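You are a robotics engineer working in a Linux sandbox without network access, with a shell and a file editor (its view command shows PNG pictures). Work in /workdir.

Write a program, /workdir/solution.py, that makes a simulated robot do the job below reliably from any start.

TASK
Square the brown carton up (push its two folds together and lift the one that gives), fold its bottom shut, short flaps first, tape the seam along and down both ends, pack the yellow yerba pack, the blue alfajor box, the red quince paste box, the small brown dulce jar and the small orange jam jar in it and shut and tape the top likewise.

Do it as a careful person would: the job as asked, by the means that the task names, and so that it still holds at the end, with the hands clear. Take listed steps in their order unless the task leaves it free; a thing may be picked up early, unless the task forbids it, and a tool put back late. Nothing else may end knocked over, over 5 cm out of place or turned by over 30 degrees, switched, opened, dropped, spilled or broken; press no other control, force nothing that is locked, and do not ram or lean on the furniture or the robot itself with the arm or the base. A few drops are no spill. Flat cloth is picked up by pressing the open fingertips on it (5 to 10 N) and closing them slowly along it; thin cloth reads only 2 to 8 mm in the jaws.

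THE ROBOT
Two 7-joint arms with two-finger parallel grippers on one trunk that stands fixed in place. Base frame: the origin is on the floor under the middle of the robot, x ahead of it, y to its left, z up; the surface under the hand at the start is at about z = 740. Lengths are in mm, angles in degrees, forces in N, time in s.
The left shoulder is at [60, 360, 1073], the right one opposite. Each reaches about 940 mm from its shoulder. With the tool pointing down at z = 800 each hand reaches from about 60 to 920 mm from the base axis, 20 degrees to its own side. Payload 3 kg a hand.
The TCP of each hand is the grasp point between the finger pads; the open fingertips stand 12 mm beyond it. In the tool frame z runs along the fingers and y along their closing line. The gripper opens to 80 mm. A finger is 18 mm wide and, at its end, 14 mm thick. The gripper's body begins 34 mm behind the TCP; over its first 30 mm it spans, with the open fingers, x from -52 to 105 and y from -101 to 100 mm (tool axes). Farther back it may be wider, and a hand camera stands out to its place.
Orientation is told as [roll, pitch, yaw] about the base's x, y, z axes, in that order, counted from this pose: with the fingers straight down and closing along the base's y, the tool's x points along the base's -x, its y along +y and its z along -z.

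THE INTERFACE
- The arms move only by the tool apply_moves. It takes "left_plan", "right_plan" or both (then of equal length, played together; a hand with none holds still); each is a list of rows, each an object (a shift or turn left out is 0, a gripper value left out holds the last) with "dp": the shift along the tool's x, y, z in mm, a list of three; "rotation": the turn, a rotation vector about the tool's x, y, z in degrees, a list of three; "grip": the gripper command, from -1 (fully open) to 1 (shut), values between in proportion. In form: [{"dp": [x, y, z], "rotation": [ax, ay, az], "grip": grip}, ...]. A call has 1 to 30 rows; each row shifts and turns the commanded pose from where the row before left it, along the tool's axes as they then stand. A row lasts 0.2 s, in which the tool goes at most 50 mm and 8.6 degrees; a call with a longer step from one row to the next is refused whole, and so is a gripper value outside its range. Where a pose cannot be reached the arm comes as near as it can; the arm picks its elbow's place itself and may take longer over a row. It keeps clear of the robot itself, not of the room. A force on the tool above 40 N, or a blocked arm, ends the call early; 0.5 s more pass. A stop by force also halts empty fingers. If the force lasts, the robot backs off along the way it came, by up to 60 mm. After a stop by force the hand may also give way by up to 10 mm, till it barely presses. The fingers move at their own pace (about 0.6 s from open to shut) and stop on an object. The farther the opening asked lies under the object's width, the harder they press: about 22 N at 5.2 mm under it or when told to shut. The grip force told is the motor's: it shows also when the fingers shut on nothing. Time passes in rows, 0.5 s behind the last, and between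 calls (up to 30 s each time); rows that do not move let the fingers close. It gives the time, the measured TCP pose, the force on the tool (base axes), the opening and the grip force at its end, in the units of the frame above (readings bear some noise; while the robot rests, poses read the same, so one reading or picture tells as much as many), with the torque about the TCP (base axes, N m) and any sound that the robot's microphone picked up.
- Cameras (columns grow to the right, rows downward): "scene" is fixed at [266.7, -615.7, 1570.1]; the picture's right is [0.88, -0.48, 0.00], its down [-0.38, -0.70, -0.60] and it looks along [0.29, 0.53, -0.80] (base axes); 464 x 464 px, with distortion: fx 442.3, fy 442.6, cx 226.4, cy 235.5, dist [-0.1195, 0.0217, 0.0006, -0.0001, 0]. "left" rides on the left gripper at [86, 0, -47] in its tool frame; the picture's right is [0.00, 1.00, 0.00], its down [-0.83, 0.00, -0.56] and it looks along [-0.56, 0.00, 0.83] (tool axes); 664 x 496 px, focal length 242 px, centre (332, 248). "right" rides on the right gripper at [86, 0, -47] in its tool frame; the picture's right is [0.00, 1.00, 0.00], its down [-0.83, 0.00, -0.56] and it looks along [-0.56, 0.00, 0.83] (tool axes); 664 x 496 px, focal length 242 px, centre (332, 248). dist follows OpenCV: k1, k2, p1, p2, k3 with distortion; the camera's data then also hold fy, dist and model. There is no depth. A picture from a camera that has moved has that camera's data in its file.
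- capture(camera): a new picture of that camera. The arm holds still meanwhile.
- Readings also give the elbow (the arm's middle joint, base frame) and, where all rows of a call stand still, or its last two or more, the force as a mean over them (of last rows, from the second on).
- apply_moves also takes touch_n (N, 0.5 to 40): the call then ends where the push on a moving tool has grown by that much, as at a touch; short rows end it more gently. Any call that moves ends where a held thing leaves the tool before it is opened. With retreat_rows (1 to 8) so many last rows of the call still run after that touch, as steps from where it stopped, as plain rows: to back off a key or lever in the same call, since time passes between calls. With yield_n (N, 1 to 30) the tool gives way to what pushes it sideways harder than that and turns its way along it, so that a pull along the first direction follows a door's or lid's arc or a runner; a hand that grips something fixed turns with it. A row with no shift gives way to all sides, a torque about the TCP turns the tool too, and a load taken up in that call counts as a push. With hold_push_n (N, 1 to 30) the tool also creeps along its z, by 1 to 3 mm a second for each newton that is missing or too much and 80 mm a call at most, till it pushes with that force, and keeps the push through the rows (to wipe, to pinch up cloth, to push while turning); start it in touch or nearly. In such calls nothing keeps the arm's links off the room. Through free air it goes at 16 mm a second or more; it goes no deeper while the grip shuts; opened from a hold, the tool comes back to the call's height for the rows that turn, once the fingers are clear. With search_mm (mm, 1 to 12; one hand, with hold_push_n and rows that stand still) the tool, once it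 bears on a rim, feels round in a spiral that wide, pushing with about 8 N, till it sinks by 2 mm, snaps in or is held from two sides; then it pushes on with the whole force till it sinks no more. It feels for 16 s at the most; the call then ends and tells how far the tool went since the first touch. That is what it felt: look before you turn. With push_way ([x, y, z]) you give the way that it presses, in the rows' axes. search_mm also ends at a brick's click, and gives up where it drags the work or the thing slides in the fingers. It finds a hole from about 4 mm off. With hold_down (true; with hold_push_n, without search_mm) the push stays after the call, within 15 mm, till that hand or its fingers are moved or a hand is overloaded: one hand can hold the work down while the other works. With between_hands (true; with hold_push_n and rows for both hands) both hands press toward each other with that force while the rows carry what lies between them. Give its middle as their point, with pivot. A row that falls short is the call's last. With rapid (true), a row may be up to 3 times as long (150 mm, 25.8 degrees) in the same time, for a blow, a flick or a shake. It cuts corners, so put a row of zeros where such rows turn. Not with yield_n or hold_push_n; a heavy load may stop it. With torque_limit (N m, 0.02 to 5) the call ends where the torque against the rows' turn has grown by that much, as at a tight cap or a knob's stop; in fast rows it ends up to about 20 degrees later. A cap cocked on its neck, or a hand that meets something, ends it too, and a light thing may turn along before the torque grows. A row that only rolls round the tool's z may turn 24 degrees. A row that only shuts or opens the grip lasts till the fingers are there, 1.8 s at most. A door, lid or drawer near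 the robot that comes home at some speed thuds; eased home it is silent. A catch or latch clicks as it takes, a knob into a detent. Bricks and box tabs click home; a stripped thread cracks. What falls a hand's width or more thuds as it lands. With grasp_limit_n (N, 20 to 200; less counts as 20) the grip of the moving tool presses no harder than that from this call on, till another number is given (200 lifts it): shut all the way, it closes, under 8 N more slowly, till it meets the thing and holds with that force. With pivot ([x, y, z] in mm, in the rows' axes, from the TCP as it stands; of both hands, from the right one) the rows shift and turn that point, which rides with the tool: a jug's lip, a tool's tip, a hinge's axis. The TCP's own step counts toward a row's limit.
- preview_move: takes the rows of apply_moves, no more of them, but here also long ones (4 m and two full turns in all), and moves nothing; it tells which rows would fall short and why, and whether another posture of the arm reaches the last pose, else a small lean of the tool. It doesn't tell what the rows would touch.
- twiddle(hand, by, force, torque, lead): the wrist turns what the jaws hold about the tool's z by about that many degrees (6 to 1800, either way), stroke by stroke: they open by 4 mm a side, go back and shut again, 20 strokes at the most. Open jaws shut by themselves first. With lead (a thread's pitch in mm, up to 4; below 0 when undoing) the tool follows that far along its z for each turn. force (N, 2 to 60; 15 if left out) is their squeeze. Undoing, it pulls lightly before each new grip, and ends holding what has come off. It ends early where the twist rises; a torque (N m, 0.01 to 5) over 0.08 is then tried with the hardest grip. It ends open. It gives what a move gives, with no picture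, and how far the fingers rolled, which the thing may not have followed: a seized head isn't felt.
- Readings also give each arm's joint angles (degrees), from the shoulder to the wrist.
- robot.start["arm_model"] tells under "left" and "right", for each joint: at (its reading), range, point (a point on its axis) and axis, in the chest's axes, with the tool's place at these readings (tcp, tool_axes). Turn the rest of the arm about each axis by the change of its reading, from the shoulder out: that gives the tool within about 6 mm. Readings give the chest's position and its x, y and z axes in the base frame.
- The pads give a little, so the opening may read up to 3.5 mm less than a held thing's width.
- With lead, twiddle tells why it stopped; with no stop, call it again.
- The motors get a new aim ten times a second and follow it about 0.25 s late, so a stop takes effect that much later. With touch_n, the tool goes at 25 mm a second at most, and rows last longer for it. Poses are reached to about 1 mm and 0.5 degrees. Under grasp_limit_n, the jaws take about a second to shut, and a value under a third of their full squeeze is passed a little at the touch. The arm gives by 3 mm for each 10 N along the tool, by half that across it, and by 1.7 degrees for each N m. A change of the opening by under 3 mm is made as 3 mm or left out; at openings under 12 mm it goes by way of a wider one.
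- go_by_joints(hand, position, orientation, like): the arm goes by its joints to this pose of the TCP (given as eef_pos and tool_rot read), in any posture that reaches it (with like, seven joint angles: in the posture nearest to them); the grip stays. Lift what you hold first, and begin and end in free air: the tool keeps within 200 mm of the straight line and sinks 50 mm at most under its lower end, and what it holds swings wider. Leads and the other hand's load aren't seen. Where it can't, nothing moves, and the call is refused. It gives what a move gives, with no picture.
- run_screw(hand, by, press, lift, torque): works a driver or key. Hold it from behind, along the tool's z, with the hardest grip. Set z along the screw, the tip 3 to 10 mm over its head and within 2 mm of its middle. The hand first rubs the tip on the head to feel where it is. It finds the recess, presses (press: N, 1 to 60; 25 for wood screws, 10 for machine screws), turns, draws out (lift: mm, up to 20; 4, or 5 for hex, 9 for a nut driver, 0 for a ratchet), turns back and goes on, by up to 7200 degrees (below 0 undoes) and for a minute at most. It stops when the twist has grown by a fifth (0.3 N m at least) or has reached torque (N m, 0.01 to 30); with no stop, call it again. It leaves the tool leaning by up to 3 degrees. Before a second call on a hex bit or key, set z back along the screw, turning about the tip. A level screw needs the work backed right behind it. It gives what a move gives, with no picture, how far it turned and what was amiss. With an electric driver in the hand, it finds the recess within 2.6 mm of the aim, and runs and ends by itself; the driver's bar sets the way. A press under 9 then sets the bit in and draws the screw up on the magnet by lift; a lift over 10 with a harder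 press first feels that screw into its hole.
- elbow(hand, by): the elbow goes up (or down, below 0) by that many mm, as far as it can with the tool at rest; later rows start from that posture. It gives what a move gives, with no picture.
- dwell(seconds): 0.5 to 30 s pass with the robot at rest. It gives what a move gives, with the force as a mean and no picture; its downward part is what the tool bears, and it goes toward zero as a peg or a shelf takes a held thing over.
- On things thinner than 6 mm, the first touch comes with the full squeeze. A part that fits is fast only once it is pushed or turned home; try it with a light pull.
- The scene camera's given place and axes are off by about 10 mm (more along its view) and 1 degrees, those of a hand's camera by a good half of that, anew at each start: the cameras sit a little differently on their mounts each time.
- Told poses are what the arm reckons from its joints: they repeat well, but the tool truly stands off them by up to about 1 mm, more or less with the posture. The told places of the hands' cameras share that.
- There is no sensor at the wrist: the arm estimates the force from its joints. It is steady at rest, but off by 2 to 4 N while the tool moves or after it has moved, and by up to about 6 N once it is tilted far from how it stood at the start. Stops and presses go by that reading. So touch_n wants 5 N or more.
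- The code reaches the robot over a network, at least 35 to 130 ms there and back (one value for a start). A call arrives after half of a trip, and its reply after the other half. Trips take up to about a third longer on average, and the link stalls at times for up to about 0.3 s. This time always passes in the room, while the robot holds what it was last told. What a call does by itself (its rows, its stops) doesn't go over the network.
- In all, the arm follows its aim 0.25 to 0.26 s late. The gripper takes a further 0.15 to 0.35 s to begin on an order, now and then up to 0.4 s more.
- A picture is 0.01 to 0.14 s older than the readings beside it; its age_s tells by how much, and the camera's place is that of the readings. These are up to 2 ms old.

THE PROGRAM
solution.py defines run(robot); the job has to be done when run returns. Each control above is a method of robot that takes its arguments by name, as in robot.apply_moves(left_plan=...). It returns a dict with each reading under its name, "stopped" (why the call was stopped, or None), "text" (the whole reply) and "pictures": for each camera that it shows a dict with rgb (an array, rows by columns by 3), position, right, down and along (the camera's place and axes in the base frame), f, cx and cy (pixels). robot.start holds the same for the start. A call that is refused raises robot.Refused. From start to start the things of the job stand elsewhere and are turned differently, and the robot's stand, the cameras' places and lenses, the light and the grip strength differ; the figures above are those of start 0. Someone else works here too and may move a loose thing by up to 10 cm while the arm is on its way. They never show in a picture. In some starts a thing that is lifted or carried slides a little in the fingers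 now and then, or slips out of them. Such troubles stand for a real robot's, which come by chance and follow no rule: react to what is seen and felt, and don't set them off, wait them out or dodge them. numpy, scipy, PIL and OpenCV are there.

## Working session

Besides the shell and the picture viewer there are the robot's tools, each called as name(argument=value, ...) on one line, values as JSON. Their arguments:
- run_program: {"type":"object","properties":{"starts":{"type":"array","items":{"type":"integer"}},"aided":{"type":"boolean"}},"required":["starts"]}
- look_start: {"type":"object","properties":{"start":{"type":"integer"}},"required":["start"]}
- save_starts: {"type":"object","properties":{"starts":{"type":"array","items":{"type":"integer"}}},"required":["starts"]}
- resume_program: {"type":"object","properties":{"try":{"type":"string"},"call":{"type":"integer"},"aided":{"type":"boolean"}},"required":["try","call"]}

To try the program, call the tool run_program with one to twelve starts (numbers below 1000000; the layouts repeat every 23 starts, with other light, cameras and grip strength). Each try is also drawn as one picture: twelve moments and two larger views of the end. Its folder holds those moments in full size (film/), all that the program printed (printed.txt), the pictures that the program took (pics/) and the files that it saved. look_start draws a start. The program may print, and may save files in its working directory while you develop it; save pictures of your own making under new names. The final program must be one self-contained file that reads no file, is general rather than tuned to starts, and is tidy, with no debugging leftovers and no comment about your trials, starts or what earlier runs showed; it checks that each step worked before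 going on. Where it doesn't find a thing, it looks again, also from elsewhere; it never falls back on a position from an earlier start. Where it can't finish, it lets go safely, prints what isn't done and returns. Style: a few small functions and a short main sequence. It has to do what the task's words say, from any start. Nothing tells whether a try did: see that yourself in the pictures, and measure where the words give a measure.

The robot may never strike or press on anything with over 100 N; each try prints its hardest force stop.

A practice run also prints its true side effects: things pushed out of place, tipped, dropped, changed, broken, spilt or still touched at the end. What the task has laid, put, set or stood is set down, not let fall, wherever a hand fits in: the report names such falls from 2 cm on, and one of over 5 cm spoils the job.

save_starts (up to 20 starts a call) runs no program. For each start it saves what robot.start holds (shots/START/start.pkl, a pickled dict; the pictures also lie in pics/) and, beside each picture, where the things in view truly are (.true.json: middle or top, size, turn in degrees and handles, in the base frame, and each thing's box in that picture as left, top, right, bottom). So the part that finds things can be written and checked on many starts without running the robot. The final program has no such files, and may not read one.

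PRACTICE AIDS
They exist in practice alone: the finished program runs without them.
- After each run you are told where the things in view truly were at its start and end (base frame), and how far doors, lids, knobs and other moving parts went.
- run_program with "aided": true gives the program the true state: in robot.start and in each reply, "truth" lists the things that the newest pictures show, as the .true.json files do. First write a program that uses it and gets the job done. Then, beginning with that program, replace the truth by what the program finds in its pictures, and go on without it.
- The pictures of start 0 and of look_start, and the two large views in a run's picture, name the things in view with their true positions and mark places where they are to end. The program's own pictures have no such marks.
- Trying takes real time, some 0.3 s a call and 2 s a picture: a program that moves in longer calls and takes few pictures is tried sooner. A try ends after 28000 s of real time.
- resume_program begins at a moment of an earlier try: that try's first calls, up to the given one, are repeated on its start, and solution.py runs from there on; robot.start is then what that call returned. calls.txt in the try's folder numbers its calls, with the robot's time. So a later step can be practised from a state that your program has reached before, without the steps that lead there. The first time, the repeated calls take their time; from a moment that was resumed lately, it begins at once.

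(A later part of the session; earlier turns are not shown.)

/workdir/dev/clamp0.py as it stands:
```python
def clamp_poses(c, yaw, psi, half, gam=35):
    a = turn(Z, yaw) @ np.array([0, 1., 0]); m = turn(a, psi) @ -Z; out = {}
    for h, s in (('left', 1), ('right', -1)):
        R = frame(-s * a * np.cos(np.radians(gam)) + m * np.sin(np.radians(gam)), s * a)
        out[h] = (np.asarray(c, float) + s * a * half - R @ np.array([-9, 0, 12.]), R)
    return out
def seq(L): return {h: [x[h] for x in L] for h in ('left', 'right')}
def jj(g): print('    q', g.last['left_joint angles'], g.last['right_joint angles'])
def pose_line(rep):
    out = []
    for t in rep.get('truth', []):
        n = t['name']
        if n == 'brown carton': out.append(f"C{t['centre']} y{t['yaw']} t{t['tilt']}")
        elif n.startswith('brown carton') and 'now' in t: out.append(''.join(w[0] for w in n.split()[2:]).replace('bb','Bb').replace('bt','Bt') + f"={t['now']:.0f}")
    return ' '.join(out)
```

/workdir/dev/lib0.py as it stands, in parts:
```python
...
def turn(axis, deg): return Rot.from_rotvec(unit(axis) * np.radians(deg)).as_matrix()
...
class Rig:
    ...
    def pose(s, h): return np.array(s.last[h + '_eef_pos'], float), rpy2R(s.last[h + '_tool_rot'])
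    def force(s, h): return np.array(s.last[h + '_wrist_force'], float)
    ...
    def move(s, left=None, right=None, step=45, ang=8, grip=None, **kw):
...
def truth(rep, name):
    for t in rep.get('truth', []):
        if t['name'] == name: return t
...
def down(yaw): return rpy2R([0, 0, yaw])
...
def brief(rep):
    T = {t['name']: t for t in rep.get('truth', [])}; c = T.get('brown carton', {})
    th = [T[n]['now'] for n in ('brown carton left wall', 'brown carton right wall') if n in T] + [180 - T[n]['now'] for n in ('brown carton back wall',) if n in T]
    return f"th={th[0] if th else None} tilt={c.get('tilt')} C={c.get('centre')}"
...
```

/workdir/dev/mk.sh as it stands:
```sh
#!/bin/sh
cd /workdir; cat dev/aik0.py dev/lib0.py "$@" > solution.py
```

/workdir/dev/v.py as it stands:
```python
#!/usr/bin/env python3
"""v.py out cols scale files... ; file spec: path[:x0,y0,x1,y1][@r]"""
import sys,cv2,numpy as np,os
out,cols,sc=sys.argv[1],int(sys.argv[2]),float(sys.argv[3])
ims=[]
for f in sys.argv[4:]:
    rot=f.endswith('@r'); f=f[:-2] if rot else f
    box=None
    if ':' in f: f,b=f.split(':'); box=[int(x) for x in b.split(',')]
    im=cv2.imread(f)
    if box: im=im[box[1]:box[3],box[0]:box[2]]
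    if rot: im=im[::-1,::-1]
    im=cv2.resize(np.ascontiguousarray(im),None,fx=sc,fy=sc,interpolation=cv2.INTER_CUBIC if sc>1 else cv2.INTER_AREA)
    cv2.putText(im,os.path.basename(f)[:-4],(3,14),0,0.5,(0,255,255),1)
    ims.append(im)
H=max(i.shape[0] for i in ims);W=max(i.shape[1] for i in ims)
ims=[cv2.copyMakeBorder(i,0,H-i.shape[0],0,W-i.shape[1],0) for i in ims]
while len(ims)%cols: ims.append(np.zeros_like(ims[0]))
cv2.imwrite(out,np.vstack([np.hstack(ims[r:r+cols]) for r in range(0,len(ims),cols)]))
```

resume_program(try="runs/016_start2", call=38, aided=true)

```text
start 2: the program ran to its end; ended at 83 s after 23 calls; force stops 2, the hardest at 42 N; side effects: none; picture: runs/017_start2/film.png
truly, at the start (base frame, mm): brown carton middle [560.0, -235.0, 742.0], turned -90.0 degrees; yellow yerba pack middle [721.0, 64.0, 775.0], turned -112.0 degrees; brown carton inside top [515.0, -235.0, 823.0], turned -90.0 degrees; blue alfajor box middle [806.0, 29.0, 771.0], turned -112.0 degrees; red quince paste box middle [596.0, 115.0, 767.0], turned -112.0 degrees; small brown dulce jar middle [671.0, 140.0, 779.0], turned -112.0 degrees; small orange jam jar middle [632.0, 44.0, 779.0], turned -112.0 degrees; brown carton front bottom flap middle [469.0, -235.0, 742.0], turned to 0.0 degrees (shut 90.0, open 0.0); brown carton left bottom flap middle [473.0, -195.0, 748.0], turned to 0.0 degrees (shut 90.0, open 0.0); brown carton back bottom flap middle [469.0, -395.0, 751.0], turned to 0.0 degrees (shut 90.0, open 0.0); brown carton left wall middle [560.0, -195.0, 748.0], turned to 2.0 degrees (shut 90.0, open 0.0); brown carton back wall middle [560.0, -395.0, 751.0], turned to 178.0 degrees (shut 90.0, open 0.0); brown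 carton front top flap middle [651.0, -235.0, 742.0], turned to 0.0 degrees (shut 90.0, open 0.0); brown carton left top flap middle [647.0, -195.0, 748.0], turned to 0.0 degrees (shut 90.0, open 0.0); brown carton back top flap middle [651.0, -395.0, 751.0], turned to 0.0 degrees (shut 90.0, open 0.0); green parts tray middle [709.0, 69.0, 746.0], turned -112.0 degrees
truly, at the end (base frame, mm): brown carton middle [488.0, -211.0, 843.0], turned -63.0 degrees; yellow yerba pack middle [721.0, 64.0, 775.0], turned -112.0 degrees; blue alfajor box middle [806.0, 29.0, 771.0], turned -112.0 degrees; red quince paste box middle [596.0, 115.0, 767.0], turned -112.0 degrees; small brown dulce jar middle [671.0, 140.0, 779.0], turned -112.0 degrees; small orange jam jar middle [632.0, 44.0, 779.0], turned -112.0 degrees; brown carton left wall middle [495.0, -225.0, 947.0], turned to 57.0 degrees (shut 90.0, open 0.0); brown carton left top flap middle [573.0, -186.0, 948.0], turned to -1.0 degrees (shut 90.0, open 0.0); brown carton back top flap middle [643.0, -316.0, 846.0], turned to -2.6 degrees (shut 90.0, open 0.0); brown carton left bottom flap middle [417.0, -265.0, 947.0], turned to 0.1 degrees (shut 90.0, open 0.0); brown carton back wall middle [561.0, -356.0, 845.0], turned to 123.0 degrees (shut 90.0, open 0.0); brown carton front top flap middle [569.0, -170.0, 844.0], turned to 1.2 degrees (shut 90.0, open 0.0); brown carton back bottom flap middle [480.0, -397.0, 845.0], turned to 0.0 degrees (shut 90.0, open 0.0); brown carton front bottom flap middle [406.0, -252.0, 843.0], turned to 0.1 degrees (shut 90.0, open 0.0); brown carton right top flap middle [632.0, -302.0, 742.0], turned to 0.9 degrees (shut 90.0, open 0.0); brown carton right bottom flap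 middle [476.0, -381.0, 742.0], turned to 0.9 degrees (shut 90.0, open 0.0)
truly, parts that move: brown carton front bottom flap turns from 90 (shut) to 0 (open) degrees: 0 at the start, 0 to 0.1 on the way, 0.1 at the end; brown carton left bottom flap turns from 90 (shut) to 0 (open) degrees: 0 at the start, 0 to 0.1 on the way, 0.1 at the end; brown carton back bottom flap turns from 90 (shut) to 0 (open) degrees: 0 at the start, 0 to 0 on the way, 0 at the end; brown carton left wall turns from 90 (shut) to 0 (open) degrees: 2 at the start, 2 to 135 on the way, 57 at the end; brown carton back wall turns from 90 (shut) to 0 (open) degrees: 178 at the start, 45 to 178 on the way, 123 at the end; brown carton front top flap turns from 90 (shut) to 0 (open) degrees: 0 at the start, 0 to 1.5 on the way, 1.2 at the end; brown carton left top flap turns from 90 (shut) to 0 (open) degrees: 0 at the start, -1.1 to 0.1 on the way, -1 at the end; brown carton back top flap turns from 90 (shut) to 0 (open) degrees: 0 at the start, -3.4 to 0.1 on the way, -2.6 at the end
[561.0, -232.0, 861.0] y-93.0 t80 bw=100 Btf=0 ftf=0 fbf=0 Bbf=0 rw=80 lw=80 rtf=0 ltf=0 lbf=0
82 [ 0.   3.9 -1.5] [-1.3 -4.9  0.1] C[550.0, -230.0, 873.0] y-95.0 t85 bw=98 Btf=0 ftf=0 fbf=0 Bbf=0 rw=82 lw=82 rtf=0 ltf=0 rbf=1
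80 [0.2 1.8 0.3] [-1.1 -2.8  1.1] C[554.0, -230.0, 892.0] y-96.0 t84 bw=107 Btf=0 ftf=0 fbf=0 Bbf=0 rw=73 rtf=0 lw=73 rbf=1 ltf=0
[-1.9  1.8 -0.7] [-1.3 -2.9  0.8] C[549.0, -236.0, 901.0] y-94.0 t85 bw=108 ftf=0 Btf=0 fbf=0 lw=72 Bbf=0 ltf=0 lbf=0 rw=72 rtf=0
[-1.5 -0.1 -1.6] [-0.2 -3.1  1.3] C[545.0, -221.0, 889.0] y-93.0 t79 bw=111 ftf=0 Btf=0 lw=69 fbf=0 ltf=0 Bbf=0 lbf=0 rw=69 rtf=0
    q [76.1, 40.3, -36.3, 100.3, 111.7, 42.7, -133.3] [-41.0, 14.2, 22.2, 130.7, 58.0, 64.4, -156.9]
[-1.1  1.8 -2.3] [-0.9 -3.9  2.9] C[518.0, -214.0, 877.0] y-85.0 t72 ftf=0 bw=115 Btf=0 ltf=0 lw=65 Bbf=0 fbf=0 lbf=0 rw=65 rtf=0
    q [67.7, 40.9, -35.3, 97.7, 97.1, 62.4, -102.4] [-36.1, 20.5, 20.1, 120.7, 43.3, 76.0, -122.5]
[-1.6 13.1 -2.8] [  1.6 -15.5   6. ] C[522.0, -203.0, 874.0] y-100.0 t68 bw=117 ftf=0 lw=63 ltf=0 Btf=-3 Bbf=0 fbf=0 lbf=0 rw=63 rtf=5
    q [57.6, 45.5, -32.9, 91.3, 93.2, 84.0, -79.4] [-32.3, 30.1, 18.1, 108.3, 37.1, 91.9, -93.7]
  STOP 13 stopped in row 6 (right hand): the force on the tool passed its limit at 40 N (the readings are from after the stop); the commanded pose is now the measured one
  short 13 left 29.0 8.0 [64.3, 36.5, -29.2, 110.3, 113.5, 63.5, -86.8]
  short 13 right 29.3 8.8 [-25.5, 46.9, 19.5, 83.1, 20.8, 106.6, -95.9]
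[-2.   3.3 -1.2] [ 4.1 -3.2  6.2] C[511.0, -205.0, 864.0] y-77.0 t66 bw=118 Btf=0 ftf=1 lw=62 ltf=-1 Bbf=0 fbf=0 lbf=0 rw=62 rtf=3
    q [64.3, 36.5, -29.2, 110.3, 113.5, 63.5, -86.8] [-25.5, 46.9, 19.5, 83.1, 20.8, 106.6, -95.9]
  STOP 14 stopped in row 11 (right hand): the force on the tool passed its limit at 42 N (the readings are from after the stop); the commanded pose is now the measured one
  short 14 left 12.3 3.2 [65.6, 37.3, -26.8, 112.2, 121.4, 58.9, -90.0]
  short 14 right 21.3 2.0 [-23.0, 53.7, 20.1, 74.8, 16.1, 111.3, -98.7]
[-2.7  6.6 -2.1] [ 0.6 -7.1  7.1] C[492.0, -213.0, 866.0] y-72.0 t59 bw=127 ftf=2 Btf=-3 lw=53 ltf=-1 Bbf=0 fbf=0 rw=53 rtf=6 lbf=0
[ 0.4  1.8 -3.3] [ 0.  -2.2  5.4] C[487.0, -214.0, 860.0] y-69.0 t58 Btf=-3 bw=127 ftf=1 lw=53 ltf=-1 rtf=6 rw=53 Bbf=0 fbf=0 lbf=0
    q [99.1, 12.6, -52.1, 123.9, 26.1, 31.5, -30.8] [-30.6, 20.1, 24.3, 102.2, 8.2, 72.0, -130.4]
C[488.0, -211.0, 843.0] y-63.0 t57 lw=57 ltf=-1 Btf=-3 lbf=0 bw=123 ftf=1 Bbf=0 fbf=0 rtf=1 rbf=1
```

```bash
cd /workdir; head -12 runs/017_start2/printed.txt | cut -c1-200; ls runs/017_start2/pics runs/017_start2/film; python3 dev/v.py dev/a.png 3 0.66 $(ls runs/017_start2/pics/*.png | tail -7 | head -3) runs/017_start2/film/07* runs/017_start2/film/08* runs/017_start2/film/09*
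```

```text
    q [86.5, 40.4, -46.5, 111.4, 143.4, 42.9, -180.7] [-50.4, 18.5, 19.5, 129.7, 68.2, 67.8, -194.6]
92 [ 0.5 -0.2 -1.1] [-0.6 -1.8  0.6] C[560.0, -231.0, 860.0] y-90.0 t76 bw=104 ftf=0 Bbf=0 Btf=0 fbf=0 lw=76 rw=76 ltf=0 rbf=1 rtf=0
88 [1.6 2.4 0.1] [-1.9 -5.   1.3] C[560.0, -232.0, 860.0] y-90.0 t78 bw=102 ftf=0 Bbf=0 Btf=0 fbf=0 lw=78 rw=78 ltf=0 rbf=1 rtf=0
85 [1.2 2.6 0.9] [-1.5 -3.9  1.2] C[561.0, -232.0, 861.0] y-93.0 t80 bw=100 Btf=0 ftf=0 fbf=0 Bbf=0 rw=80 lw=80 rtf=0 ltf=0 lbf=0
82 [ 0.   3.9 -1.5] [-1.3 -4.9  0.1] C[550.0, -230.0, 873.0] y-95.0 t85 bw=98 Btf=0 ftf=0 fbf=0 Bbf=0 rw=82 lw=82 rtf=0 ltf=0 rbf=1
80 [0.2 1.8 0.3] [-1.1 -2.8  1.1] C[554.0, -230.0, 892.0] y-96.0 t84 bw=107 Btf=0 ftf=0 fbf=0 Bbf=0 rw=73 rtf=0 lw=73 rbf=1 ltf=0
[-1.9  1.8 -0.7] [-1.3 -2.9  0.8] C[549.0, -236.0, 901.0] y-94.0 t85 bw=108 ftf=0 Btf=0 fbf=0 lw=72 Bbf=0 ltf=0 lbf=0 rw=72 rtf=0
[-1.5 -0.1 -1.6] [-0.2 -3.1  1.3] C[545.0, -221.0, 889.0] y-93.0 t79 bw=111 ftf=0 Btf=0 lw=69 fbf=0 ltf=0 Bbf=0 lbf=0 rw=69 rtf=0
    q [76.1, 40.3, -36.3, 100.3, 111.7, 42.7, -133.3] [-41.0, 14.2, 22.2, 130.7, 58.0, 64.4, -156.9]
[-1.1  1.8 -2.3] [-0.9 -3.9  2.9] C[518.0, -214.0, 877.0] y-85.0 t72 ftf=0 bw=115 Btf=0 ltf=0 lw=65 Bbf=0 fbf=0 lbf=0 rw=65 rtf=0
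    q [67.7, 40.9, -35.3, 97.7, 97.1, 62.4, -102.4] [-36.1, 20.5, 20.1, 120.7, 43.3, 76.0, -122.5]
[-1.6 13.1 -2.8] [  1.6 -15.5   6. ] C[522.0, -203.0, 874.0] y-100.0 t68 bw=117 ftf=0 lw=63 ltf=0 Btf=-3 Bbf=0 fbf=0 lbf=0 rw=63 rtf=5
runs/017_start2/film:
00_0s.png
01_6s.png
02_19s.png
03_24s.png
04_37s.png
05_43s.png
06_55s.png
07_61s.png
08_69s.png
09_74s.png
10_83s.png
11_83s.png

runs/017_start2/pics:
053_left.json
053_left.png
054_right.json
054_right.png
055_scene.json
055_scene.png
069_scene.json
069_scene.png
072_left.json
072_left.png
073_right.json
073_right.png
074_scene.json
074_scene.png
```

View /workdir/dev/a.png

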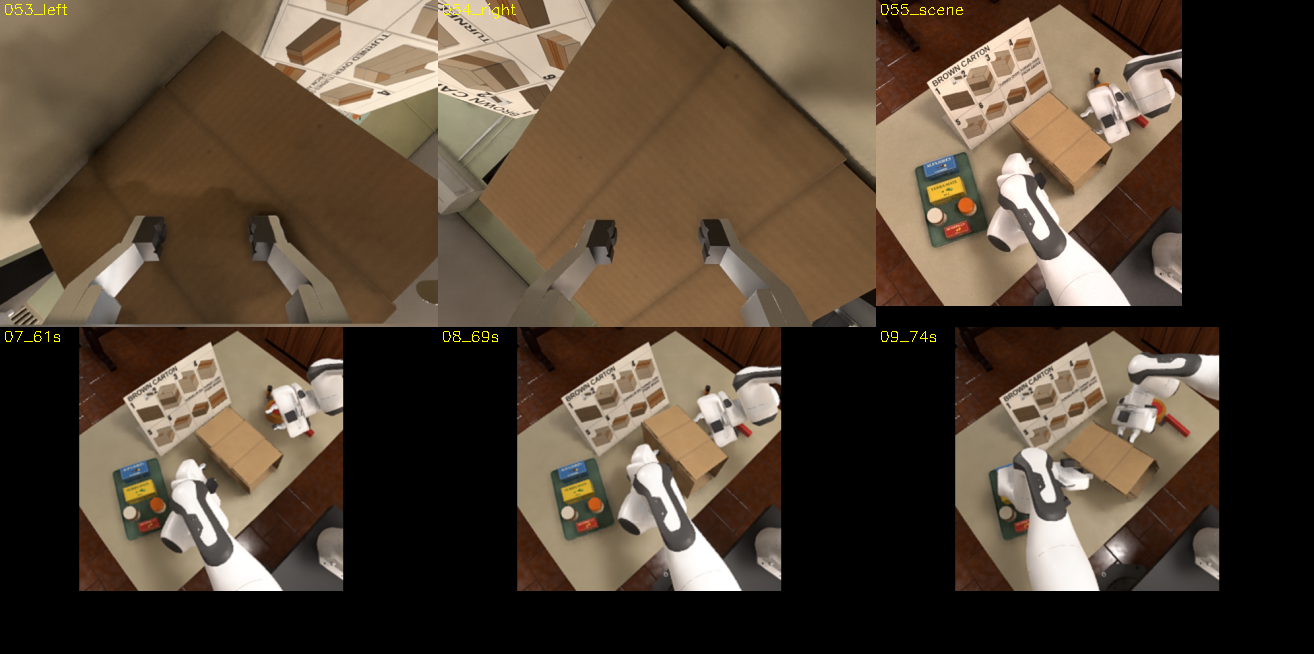

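```bash
cd /workdir; cat > dev/e13.py <<'EOF'
def run(robot):
    g = Rig(robot)
    robot.capture(camera='scene')
    def tip(p, lean):
        R = turn([1, 0, 0], lean) @ down(90); return (np.array(p, float) - R @ np.array([-9, 0, 12.]) if lean == 0 else np.array(p, float) - R @ np.array([9, 0, 12.]), R)
    def tipn(p, lean):
        R = turn([1, 0, 0], -lean) @ down(90); return (np.array(p, float) - R @ np.array([-9, 0, 12.]), R)
    def press(f, p, lean, N):
        g.move(right=f((*p, 790), lean), grip=-0.25); g.move(right=f((*p, 758), lean), step=10)
        F0 = np.array(robot.dwell(seconds=0.6)['right_wrist_force'])
        for z in np.arange(752, 735, -1.5):
            g.move(right=f((*p, z), lean), step=3)
            if (g.force('right') - F0)[2] > N: break
        print('lean', lean, 'z', z, (g.force('right') - F0).round(1), g.pose('right')[0]); return z, F0
    z, F0 = press(tip, (560, -420), 0, 20)
    for dx in (20, 0):
        rep = g.move(right=tip((560 + dx, -420, z), 0), step=3); print('  free', (g.force('right') - F0).round(1), brief(rep))
    g.move(right=tip((560, -420, 790), 0))
    g.move(left=(np.array([560, -170, 800.]), down(-90)), grip=-1); g.move(left=(np.array([560, -170, 762.]), down(-90)), step=10)
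    g.move(left=(np.array([560, -170, 750.]), down(-90)), step=2); print(g.force('left'))
    for f, lean in ((tip, 0), (tip, 30), (tipn, 20)):
        z, F0 = press(f, (560, -420), lean, 12)
        for dy in (12, 24, 0):
            rep = g.move(right=f((560, -420 + dy, z), lean), step=2); print('  held', (g.force('right') - F0).round(1), brief(rep))
        g.move(right=f((560, -420, 790), lean))
EOF
dev/mk.sh dev/e13.py
```

```text
(no output)
```

run_program(starts=[2], aided=true)

```text
start 2: the program ran to its end; ended at 70 s after 50 calls; force stops 0; side effects: encomienda left is still touched; encomienda left bottom is still touched; encomienda left top is still touched; picture: runs/018_start2/film.png
truly, at the start (base frame, mm): brown carton middle [560.0, -235.0, 742.0], turned -90.0 degrees; yellow yerba pack middle [721.0, 64.0, 775.0], turned -112.0 degrees; brown carton inside top [515.0, -235.0, 823.0], turned -90.0 degrees; blue alfajor box middle [806.0, 29.0, 771.0], turned -112.0 degrees; red quince paste box middle [596.0, 115.0, 767.0], turned -112.0 degrees; small brown dulce jar middle [671.0, 140.0, 779.0], turned -112.0 degrees; small orange jam jar middle [632.0, 44.0, 779.0], turned -112.0 degrees; brown carton front bottom flap middle [469.0, -235.0, 742.0], turned to 0.0 degrees (shut 90.0, open 0.0); brown carton left bottom flap middle [473.0, -195.0, 748.0], turned to 0.0 degrees (shut 90.0, open 0.0); brown carton back bottom flap middle [469.0, -395.0, 751.0], turned to 0.0 degrees (shut 90.0, open 0.0); brown carton left wall middle [560.0, -195.0, 748.0], turned to 2.0 degrees (shut 90.0, open 0.0); brown carton back wall middle [560.0, -395.0, 751.0], turned to 178.0 degrees (shut 90.0, open 0.0); brown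 carton front top flap middle [651.0, -235.0, 742.0], turned to 0.0 degrees (shut 90.0, open 0.0); brown carton left top flap middle [647.0, -195.0, 748.0], turned to 0.0 degrees (shut 90.0, open 0.0); brown carton back top flap middle [651.0, -395.0, 751.0], turned to 0.0 degrees (shut 90.0, open 0.0); green parts tray middle [709.0, 69.0, 746.0], turned -112.0 degrees
truly, at the end (base frame, mm): brown carton middle [568.0, -239.0, 742.0], turned -91.0 degrees; yellow yerba pack middle [721.0, 64.0, 775.0], turned -112.0 degrees; brown carton inside top [523.0, -238.0, 823.0], turned -91.0 degrees; blue alfajor box middle [806.0, 29.0, 771.0], turned -112.0 degrees; red quince paste box middle [596.0, 115.0, 767.0], turned -112.0 degrees; small brown dulce jar middle [671.0, 140.0, 779.0], turned -112.0 degrees; small orange jam jar middle [632.0, 44.0, 779.0], turned -112.0 degrees; brown carton left wall middle [569.0, -199.0, 748.0], turned to 2.0 degrees (shut 90.0, open 0.0); brown carton back wall middle [565.0, -399.0, 751.0], turned to 178.0 degrees (shut 90.0, open 0.0); brown carton left bottom flap middle [481.0, -197.0, 748.0], turned to 0.2 degrees (shut 90.0, open 0.0); brown carton left top flap middle [656.0, -201.0, 748.0], turned to 0.0 degrees (shut 90.0, open 0.0); brown carton back bottom flap middle [473.0, -397.0, 751.0], turned to 0.0 degrees (shut 90.0, open 0.0); brown carton front bottom flap middle [477.0, -237.0, 742.0], turned to 0.0 degrees (shut 90.0, open 0.0); brown carton back top flap middle [656.0, -401.0, 751.0], turned to 0.0 degrees (shut 90.0, open 0.0); brown carton front top flap middle [659.0, -241.0, 742.0], turned to 0.0 degrees (shut 90.0, open 0.0); red tape gun middle [579.0, -635.0, 769.0], turned 0.0 degrees
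truly, parts that move: brown carton front bottom flap turns from 90 (shut) to 0 (open) degrees: 0 at the start, 0 to 0 on the way, 0 at the end; brown carton left bottom flap turns from 90 (shut) to 0 (open) degrees: 0 at the start, 0 to 0.3 on the way, 0.2 at the end; brown carton back bottom flap turns from 90 (shut) to 0 (open) degrees: 0 at the start, 0 to 0 on the way, 0 at the end; brown carton left wall turns from 90 (shut) to 0 (open) degrees: 2 at the start, 2 to 2 on the way, 2 at the end; brown carton back wall turns from 90 (shut) to 0 (open) degrees: 178 at the start, 178 to 178 on the way, 178 at the end; brown carton front top flap turns from 90 (shut) to 0 (open) degrees: 0 at the start, 0 to 0 on the way, 0 at the end; brown carton left top flap turns from 90 (shut) to 0 (open) degrees: 0 at the start, 0 to 0 on the way, 0 at the end; brown carton back top flap turns from 90 (shut) to 0 (open) degrees: 0 at the start, 0 to 0 on the way, 0 at the end
lean 0 z 743.0 [-6.9  2.  22.1] [ 559.9 -429.2  762.9]
  free [-10.1   0.5  19.5] th=2.0 tilt=2 C=[576.0, -236.0, 746.0]
  free [ 8.   0.6 14.5] th=2.0 tilt=2 C=[567.0, -236.0, 746.0]
[-5.7  5.  20.4]
lean 0 z 747.5 [-3.7 -0.5 14.3] [ 560.2 -429.   765.2]
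  held [  0.7 -10.3  12.5] th=2.0 tilt=0 C=[567.0, -237.0, 742.0]
  held [  0.9 -10.9  10.7] th=2.0 tilt=0 C=[567.0, -237.0, 742.0]
  held [ 1.2 11.1 11.9] th=2.0 tilt=0 C=[568.0, -240.0, 742.0]
lean 30 z 747.5 [-3.8  2.3 16.6] [ 560.4 -418.5  767.8]
  held [-1.7 -9.8 12.4] th=2.0 tilt=0 C=[568.0, -239.0, 742.0]
  held [  0.1 -10.3  13. ] th=2.0 tilt=0 C=[568.0, -238.0, 742.0]
  held [ 0.6 11.7 14.3] th=2.0 tilt=0 C=[568.0, -240.0, 742.0]
lean 20 z 747.5 [-4.8 -2.  15.4] [ 559.9 -424.9  767.7]
  held [  0.  -10.5  12.5] th=2.0 tilt=0 C=[568.0, -238.0, 742.0]
  held [ -0.3 -11.2  12. ] th=2.0 tilt=0 C=[568.0, -238.0, 742.0]
  held [-2.8  9.4 11.8] th=2.0 tilt=0 C=[568.0, -239.0, 742.0]
```

```bash
cd /workdir; cat > dev/e12.py <<'EOF'
def walls(rep):
    f = truth(rep, 'brown carton'); b = truth(rep, 'brown carton back wall')
    return f"F{f['centre']} B{b['centre']} y{f['yaw']} t{f['tilt']} th{180 - b['now']:.0f}"
def run(robot):
    g = Rig(robot)
    c = np.array([560, -313, 861.])
    g.move(left=(g.pose('left')[0] + [0, 120, 0], None), right=(g.pose('right')[0] + [0, -20, 120], None))
    for psi, gam in ((0, 20), (-45, 10)):
        g.move(**clamp_poses(c + Z * 30, 0, psi, 130, gam), grip=-0.25)
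        robot.capture(camera='left'); robot.capture(camera='right'); rep = robot.capture(camera='scene')
        c = (np.array(truth(rep, 'brown carton')['centre']) + truth(rep, 'brown carton back wall')['centre']) / 2 + Z * 30
        g.move(**clamp_poses(c, 0, psi, 100, gam)); F0 = g.force('left') - g.force('right')
        for half in (90, 87, 85, 83, 81, 79):
            rep = g.move(**clamp_poses(c, 0, psi, half, gam), step=3); print(half, ((g.force('left') - g.force('right') - F0) / 2).round(1), walls(rep))
        rep = robot.dwell(seconds=2); print('  ', walls(rep))
        robot.capture(camera='left')
        rep = g.move(**clamp_poses(c + Z * 20, 0, psi, half, gam), step=5); print(' up', ((g.force('left') - g.force('right') - F0) / 2).round(1), walls(rep))
        rep = robot.dwell(seconds=2); print('  ', walls(rep))
        rep = g.move(**seq([clamp_poses(c, 0, psi, half, gam), clamp_poses(c, 0, psi, 100, gam)]), step=5); print(' rel', walls(rep))
        c[2] = 861
EOF
dev/mk.sh dev/clamp0.py dev/e12.py
```

```text
(no output)
```

resume_program(try="runs/016_start2", call=38, aided=true)

```text
start 2: the program ran to its end; ended at 95 s after 33 calls; force stops 0; side effects: encomienda is still touched; picture: runs/019_start2/film.png
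truly, at the start (base frame, mm): brown carton middle [560.0, -235.0, 742.0], turned -90.0 degrees; yellow yerba pack middle [721.0, 64.0, 775.0], turned -112.0 degrees; brown carton inside top [515.0, -235.0, 823.0], turned -90.0 degrees; blue alfajor box middle [806.0, 29.0, 771.0], turned -112.0 degrees; red quince paste box middle [596.0, 115.0, 767.0], turned -112.0 degrees; small brown dulce jar middle [671.0, 140.0, 779.0], turned -112.0 degrees; small orange jam jar middle [632.0, 44.0, 779.0], turned -112.0 degrees; brown carton front bottom flap middle [469.0, -235.0, 742.0], turned to 0.0 degrees (shut 90.0, open 0.0); brown carton left bottom flap middle [473.0, -195.0, 748.0], turned to 0.0 degrees (shut 90.0, open 0.0); brown carton back bottom flap middle [469.0, -395.0, 751.0], turned to 0.0 degrees (shut 90.0, open 0.0); brown carton left wall middle [560.0, -195.0, 748.0], turned to 2.0 degrees (shut 90.0, open 0.0); brown carton back wall middle [560.0, -395.0, 751.0], turned to 178.0 degrees (shut 90.0, open 0.0); brown carton front top flap middle [651.0, -235.0, 742.0], turned to 0.0 degrees (shut 90.0, open 0.0); brown carton left top flap middle [647.0, -195.0, 748.0], turned to 0.0 degrees (shut 90.0, open 0.0); brown carton back top flap middle [651.0, -395.0, 751.0], turned to 0.0 degrees (shut 90.0, open 0.0); green parts tray middle [709.0, 69.0, 746.0], turned -112.0 degrees
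truly, at the end (base frame, mm): brown carton middle [565.0, -234.0, 862.0], turned -92.0 degrees; yellow yerba pack middle [721.0, 64.0, 775.0], turned -112.0 degrees; blue alfajor box middle [806.0, 29.0, 771.0], turned -112.0 degrees; red quince paste box middle [596.0, 115.0, 767.0], turned -112.0 degrees; small brown dulce jar middle [671.0, 140.0, 779.0], turned -112.0 degrees; small orange jam jar middle [632.0, 44.0, 779.0], turned -112.0 degrees; brown carton back wall middle [560.0, -397.0, 863.0], turned to 97.3 degrees (shut 90.0, open 0.0); brown carton front top flap middle [656.0, -236.0, 862.0], turned to 0.0 degrees (shut 90.0, open 0.0); brown carton back top flap middle [651.0, -400.0, 863.0], turned to 0.0 degrees (shut 90.0, open 0.0); brown carton front bottom flap middle [474.0, -231.0, 862.0], turned to 0.1 degrees (shut 90.0, open 0.0); brown carton back bottom flap middle [469.0, -395.0, 863.0], turned to 0.0 degrees (shut 90.0, open 0.0); brown carton left wall middle [563.0, -300.0, 984.0], turned to 82.7 degrees (shut 90.0, open 0.0); brown carton left top flap middle [650.0, -303.0, 983.0], turned to 0.1 degrees (shut 90.0, open 0.0); brown carton left bottom flap middle [476.0, -298.0, 983.0], turned to 0.1 degrees (shut 90.0, open 0.0); brown carton right wall middle [562.0, -331.0, 742.0], turned to 82.7 degrees (shut 90.0, open 0.0); brown carton right bottom flap middle [475.0, -328.0, 743.0], turned to 1.2 degrees (shut 90.0, open 0.0)
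truly, parts that move: brown carton front bottom flap turns from 90 (shut) to 0 (open) degrees: 0 at the start, 0 to 0.1 on the way, 0.1 at the end; brown carton left bottom flap turns from 90 (shut) to 0 (open) degrees: 0 at the start, 0 to 0.1 on the way, 0.1 at the end; brown carton back bottom flap turns from 90 (shut) to 0 (open) degrees: 0 at the start, 0 to 0 on the way, 0 at the end; brown carton left wall turns from 90 (shut) to 0 (open) degrees: 2 at the start, 2 to 89.7 on the way, 82.7 at the end; brown carton back wall turns from 90 (shut) to 0 (open) degrees: 178 at the start, 90.3 to 178 on the way, 97.3 at the end; brown carton front top flap turns from 90 (shut) to 0 (open) degrees: 0 at the start, 0 to 0 on the way, 0 at the end; brown carton left top flap turns from 90 (shut) to 0 (open) degrees: 0 at the start, 0 to 0.1 on the way, 0.1 at the end; brown carton back top flap turns from 90 (shut) to 0 (open) degrees: 0 at the start, 0 to 0 on the way, 0 at the end
90 [-1.   0.4  0.4] F[560.0, -232.0, 860.0] B[561.0, -395.0, 861.0] y-90.0 t77 th77
87 [-0.1  0.7 -0.6] F[560.0, -234.0, 860.0] B[561.0, -397.0, 861.0] y-90.0 t78 th78
85 [-0.1  0.4 -0.9] F[560.0, -236.0, 861.0] B[561.0, -399.0, 862.0] y-90.0 t79 th79
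83 [-0.8  2.2 -0.9] F[560.0, -237.0, 861.0] B[561.0, -400.0, 862.0] y-90.0 t79 th79
81 [-0.8  2.6 -0.4] F[561.0, -236.0, 873.0] B[561.0, -399.0, 862.0] y-90.0 t78 th74
79 [-0.8  2.  -1. ] F[561.0, -235.0, 887.0] B[561.0, -397.0, 861.0] y-90.0 t77 th67
   F[560.0, -236.0, 887.0] B[561.0, -397.0, 861.0] y-90.0 t77 th67
 up [-0.7  1.4 -0.4] F[560.0, -239.0, 888.0] B[561.0, -401.0, 862.0] y-90.0 t79 th69
   F[560.0, -239.0, 890.0] B[561.0, -400.0, 862.0] y-90.0 t78 th68
 rel F[561.0, -244.0, 854.0] B[561.0, -408.0, 856.0] y-90.0 t68 th68
90 [ 2.9  5.4 -0.5] F[563.0, -252.0, 857.0] B[559.0, -415.0, 859.0] y-91.0 t72 th72
87 [2.3 6.4 0.7] F[564.0, -252.0, 858.0] B[559.0, -415.0, 859.0] y-92.0 t74 th74
85 [ 3.2  8.8 -0.3] F[564.0, -252.0, 858.0] B[559.0, -415.0, 860.0] y-92.0 t74 th74
83 [ 3.8 13.4  0.4] F[565.0, -252.0, 859.0] B[559.0, -415.0, 860.0] y-92.0 t75 th75
81 [ 2.6 15.8  0.9] F[566.0, -251.0, 859.0] B[559.0, -415.0, 860.0] y-93.0 t75 th75
79 [ 4.  18.4  0.7] F[567.0, -251.0, 859.0] B[559.0, -415.0, 861.0] y-93.0 t76 th76
   F[567.0, -251.0, 859.0] B[559.0, -415.0, 861.0] y-93.0 t76 th76
 up [ 1.  10.4 -0.5] F[564.0, -244.0, 874.0] B[560.0, -408.0, 878.0] y-92.0 t88 th90
   F[564.0, -244.0, 875.0] B[560.0, -408.0, 879.0] y-91.0 t88 th90
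 rel F[565.0, -234.0, 862.0] B[560.0, -397.0, 863.0] y-92.0 t83 th83
```

```bash
cd /workdir; d=$(ls -d runs/* | tail -1); head -8 $d/printed.txt
```

```text
90 [-1.   0.4  0.4] F[560.0, -232.0, 860.0] B[561.0, -395.0, 861.0] y-90.0 t77 th77
87 [-0.1  0.7 -0.6] F[560.0, -234.0, 860.0] B[561.0, -397.0, 861.0] y-90.0 t78 th78
85 [-0.1  0.4 -0.9] F[560.0, -236.0, 861.0] B[561.0, -399.0, 862.0] y-90.0 t79 th79
83 [-0.8  2.2 -0.9] F[560.0, -237.0, 861.0] B[561.0, -400.0, 862.0] y-90.0 t79 th79
81 [-0.8  2.6 -0.4] F[561.0, -236.0, 873.0] B[561.0, -399.0, 862.0] y-90.0 t78 th74
79 [-0.8  2.  -1. ] F[561.0, -235.0, 887.0] B[561.0, -397.0, 861.0] y-90.0 t77 th67
   F[560.0, -236.0, 887.0] B[561.0, -397.0, 861.0] y-90.0 t77 th67
 up [-0.7  1.4 -0.4] F[560.0, -239.0, 888.0] B[561.0, -401.0, 862.0] y-90.0 t79 th69
```

```bash
cd /workdir; cat > dev/e13.py <<'EOF'
def run(robot):
    g = Rig(robot)
    robot.capture(camera='scene')
    def tipn(p, lean):
        R = turn([1, 0, 0], -lean) @ down(90); return (np.array(p, float) - R @ np.array([9, 0, 12.]), R)
    def tipb(p, lean):
        R = turn([1, 0, 0], -lean) @ down(90); R = turn([1, 0, 0], lean) @ down(-90); return (np.array(p, float) - R @ np.array([-9, 0, 12.]), R)
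    def tipc(p, lean):
        R = turn([1, 0, 0], lean) @ down(0); return (np.array(p, float) - R @ np.array([0, -14, 12.]), R)
    def press(f, p, lean, N, grip):
        g.move(right=f((*p, 800), lean), grip=grip); g.move(right=f((*p, 760), lean), step=10)
        F0 = np.array(robot.dwell(seconds=0.6)['right_wrist_force']); F = []
        for z in np.arange(753, 735, -1.5):
            g.move(right=f((*p, z), lean), step=3); F.append(round((g.force('right') - F0)[2], 1))
            if F[-1] > N: break
        print(f.__name__, 'lean', lean, 'z', z, F); return z, F0
    g.move(left=(np.array([560, -170, 800.]), down(-90)), grip=-1); g.move(left=(np.array([560, -170, 762.]), down(-90)), step=10)
    g.move(left=(np.array([560, -170, 750.]), down(-90)), step=2)
    for f, lean, grip in ((tipc, 10, 1), (tipc, 22, 1), (tipb, 25, -0.25), (tipb, 35, -0.25), (tipb, 42, -0.25), (tipb, 50, -0.25)):
        z, F0 = press(f, (560, -495), lean, 10, grip); out = []
        for dy in (12, 0):
            rep = g.move(right=f((560, -495 + dy, z), lean), step=2); out.append((g.force('right') - F0).round(1))
        print('   ', *out)
        if lean == 50: robot.capture(camera='right'); robot.capture(camera='left')
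        g.move(right=f((560, -495, 800), lean))
EOF
sed -i 's/(560, -495/(560, -440/g; s/-495 + dy/-440 + dy/' dev/e13.py; dev/mk.sh dev/e13.py
```

```text
(no output)
```

run_program(starts=[2], aided=true)

```text
start 2: the program ran to its end; ended at 88 s after 68 calls; force stops 0; side effects: encomienda left is still touched; encomienda left bottom is still touched; encomienda left top is still touched; picture: runs/020_start2/film.png
truly, at the start (base frame, mm): brown carton middle [560.0, -235.0, 742.0], turned -90.0 degrees; yellow yerba pack middle [721.0, 64.0, 775.0], turned -112.0 degrees; brown carton inside top [515.0, -235.0, 823.0], turned -90.0 degrees; blue alfajor box middle [806.0, 29.0, 771.0], turned -112.0 degrees; red quince paste box middle [596.0, 115.0, 767.0], turned -112.0 degrees; small brown dulce jar middle [671.0, 140.0, 779.0], turned -112.0 degrees; small orange jam jar middle [632.0, 44.0, 779.0], turned -112.0 degrees; brown carton front bottom flap middle [469.0, -235.0, 742.0], turned to 0.0 degrees (shut 90.0, open 0.0); brown carton left bottom flap middle [473.0, -195.0, 748.0], turned to 0.0 degrees (shut 90.0, open 0.0); brown carton back bottom flap middle [469.0, -395.0, 751.0], turned to 0.0 degrees (shut 90.0, open 0.0); brown carton left wall middle [560.0, -195.0, 748.0], turned to 2.0 degrees (shut 90.0, open 0.0); brown carton back wall middle [560.0, -395.0, 751.0], turned to 178.0 degrees (shut 90.0, open 0.0); brown carton front top flap middle [651.0, -235.0, 742.0], turned to 0.0 degrees (shut 90.0, open 0.0); brown carton left top flap middle [647.0, -195.0, 748.0], turned to 0.0 degrees (shut 90.0, open 0.0); brown carton back top flap middle [651.0, -395.0, 751.0], turned to 0.0 degrees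 (shut 90.0, open 0.0); green parts tray middle [709.0, 69.0, 746.0], turned -112.0 degrees
truly, at the end (base frame, mm): brown carton middle [562.0, -238.0, 742.0], turned -90.0 degrees; yellow yerba pack middle [721.0, 64.0, 775.0], turned -112.0 degrees; brown carton inside top [518.0, -238.0, 823.0], turned -90.0 degrees; blue alfajor box middle [806.0, 29.0, 771.0], turned -112.0 degrees; red quince paste box middle [596.0, 115.0, 767.0], turned -112.0 degrees; small brown dulce jar middle [671.0, 140.0, 779.0], turned -112.0 degrees; small orange jam jar middle [632.0, 44.0, 779.0], turned -112.0 degrees; brown carton left wall middle [562.0, -198.0, 748.0], turned to 2.0 degrees (shut 90.0, open 0.0); brown carton back wall middle [563.0, -398.0, 751.0], turned to 178.0 degrees (shut 90.0, open 0.0); brown carton left top flap middle [650.0, -198.0, 748.0], turned to 0.0 degrees (shut 90.0, open 0.0); brown carton left bottom flap middle [475.0, -198.0, 748.0], turned to 0.0 degrees (shut 90.0, open 0.0); brown carton front top flap middle [654.0, -238.0, 742.0], turned to 0.0 degrees (shut 90.0, open 0.0); brown carton front bottom flap middle [471.0, -238.0, 742.0], turned to 0.0 degrees (shut 90.0, open 0.0); brown carton back bottom flap middle [471.0, -398.0, 751.0], turned to 0.0 degrees (shut 90.0, open 0.0); brown carton back top flap middle [654.0, -398.0, 751.0], turned to 0.0 degrees (shut 90.0, open 0.0); red tape gun middle [579.0, -635.0, 769.0], turned 0.0 degrees
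truly, parts that move: brown carton front bottom flap turns from 90 (shut) to 0 (open) degrees: 0 at the start, 0 to 0 on the way, 0 at the end; brown carton left bottom flap turns from 90 (shut) to 0 (open) degrees: 0 at the start, 0 to 0 on the way, 0 at the end; brown carton back bottom flap turns from 90 (shut) to 0 (open) degrees: 0 at the start, 0 to 0 on the way, 0 at the end; brown carton left wall turns from 90 (shut) to 0 (open) degrees: 2 at the start, 2 to 2 on the way, 2 at the end; brown carton back wall turns from 90 (shut) to 0 (open) degrees: 178 at the start, 178 to 178 on the way, 178 at the end; brown carton front top flap turns from 90 (shut) to 0 (open) degrees: 0 at the start, 0 to 0 on the way, 0 at the end; brown carton left top flap turns from 90 (shut) to 0 (open) degrees: 0 at the start, 0 to 0 on the way, 0 at the end; brown carton back top flap turns from 90 (shut) to 0 (open) degrees: 0 at the start, 0 to 0 on the way, 0 at the end
tipc lean 10 z 747.0 [np.float64(0.6), np.float64(4.2), np.float64(6.9), np.float64(9.5), np.float64(11.7)]
    [ -0.5 -10.2   8.7] [ 0.1 13.  11.8]
tipc lean 22 z 747.0 [np.float64(-0.3), np.float64(3.4), np.float64(6.3), np.float64(9.0), np.float64(12.2)]
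    [ -0.5 -13.1   9.3] [-1.4  9.3 11.6]
tipb lean 25 z 748.5 [np.float64(-0.1), np.float64(3.2), np.float64(6.0), np.float64(11.0)]
    [-0.3 -6.9  8.2] [-0.2  9.3 10.5]
tipb lean 35 z 748.5 [np.float64(1.9), np.float64(4.8), np.float64(7.9), np.float64(13.2)]
    [-1.5 -9.1 10.1] [ 0.1  8.3 10.5]
tipb lean 42 z 748.5 [np.float64(1.8), np.float64(5.4), np.float64(8.4), np.float64(14.1)]
    [-2.3 -8.9 11.4] [-1.7  6.6 13.4]
tipb lean 50 z 748.5 [np.float64(2.0), np.float64(5.0), np.float64(7.7), np.float64(13.7)]
    [-0.5 -1.2  9.3] [-0.7  2.1 12.3]
```

```bash
cd /workdir; ls runs/019_start2/pics/*.png runs/019_start2/film runs/020_start2/pics/*png | tr '\n' ' '; python3 dev/v.py dev/a.png 2 1.0 $(ls runs/019_start2/pics/*left.png | sed -n '2p;4p') $(ls runs/020_start2/pics/*left.png | tail -1)@r $(ls runs/020_start2/pics/*right.png | tail -1)
```

```text
runs/019_start2/pics/052_left.png runs/019_start2/pics/053_right.png runs/019_start2/pics/054_scene.png runs/019_start2/pics/064_left.png runs/019_start2/pics/071_left.png runs/019_start2/pics/072_right.png runs/019_start2/pics/073_scene.png runs/019_start2/pics/083_left.png runs/020_start2/pics/000_left.png runs/020_start2/pics/000_right.png runs/020_start2/pics/000_scene.png runs/020_start2/pics/001_scene.png runs/020_start2/pics/081_right.png runs/020_start2/pics/082_left.png  runs/019_start2/film: 00_51s.png 01_59s.png 02_59s.png 03_65s.png 04_70s.png 05_75s.png 06_75s.png 07_78s.png 08_84s.png 09_90s.png 10_95s.png 11_95s.png 
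```

View /workdir/dev/a.png

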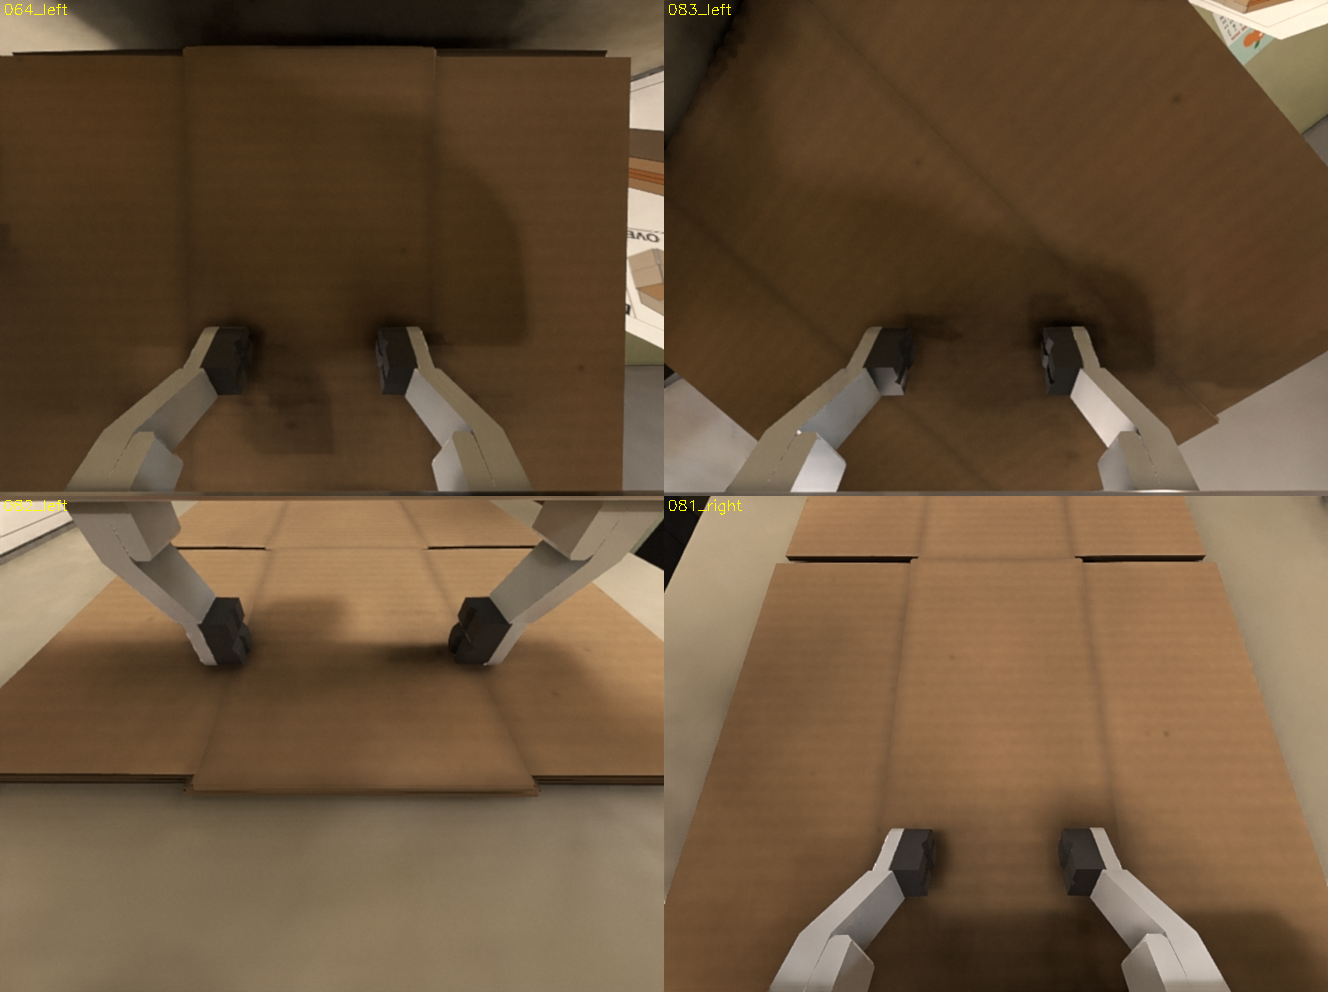

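```bash
cd /workdir; cat > dev/e12.py <<'EOF'
def walls(rep):
    f = truth(rep, 'brown carton'); b = truth(rep, 'brown carton back wall')
    return f"dz{f['centre'][2] - b['centre'][2]:.0f} z{b['centre'][2]:.0f} y{f['yaw']:.0f} t{f['tilt']} th{180 - b['now']:.0f}"
def run(robot):
    g = Rig(robot)
    c = np.array([560, -313, 861.])
    g.move(left=(g.pose('left')[0] + [0, 120, 0], None), right=(g.pose('right')[0] + [0, -20, 120], None))
    for psi, gam, grip in ((0, 2, -0.25), (0, 10, -0.25), (-45, 10, -0.25), (-45, 20, -0.25), (0, 20, 0.5), (-45, 30, -0.25), (0, 30, -0.25)):
        g.move(**clamp_poses(c + Z * 10, 0, psi, 125, gam), grip=grip)
        rep = robot.capture(camera='right'); rep = robot.capture(camera='left')
        c = (np.array(truth(rep, 'brown carton')['centre']) + truth(rep, 'brown carton back wall')['centre']) / 2 + Z * 10
        g.move(**clamp_poses(c, 0, psi, 100, gam)); F0 = g.force('left') - g.force('right'); out = []
        for half in (86, 83, 81, 79):
            rep = g.move(**clamp_poses(c, 0, psi, half, gam), step=3); out.append('%.0fN ' % ((g.force('left') - g.force('right') - F0) / 2)[1] + walls(rep))
        rep = g.move(**clamp_poses(c + Z * 20, 0, psi, half, gam), step=5); out.append('up %.0fN ' % ((g.force('left') - g.force('right') - F0) / 2)[1] + walls(rep))
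        rep = g.move(**seq([clamp_poses(c, 0, psi, half, gam), clamp_poses(c, 0, psi, 100, gam)]), step=5); print(psi, gam, ' | '.join(out), '| rel', walls(rep))
        c[2] = 861
EOF
dev/mk.sh dev/clamp0.py dev/e12.py
```

```text
(no output)
```

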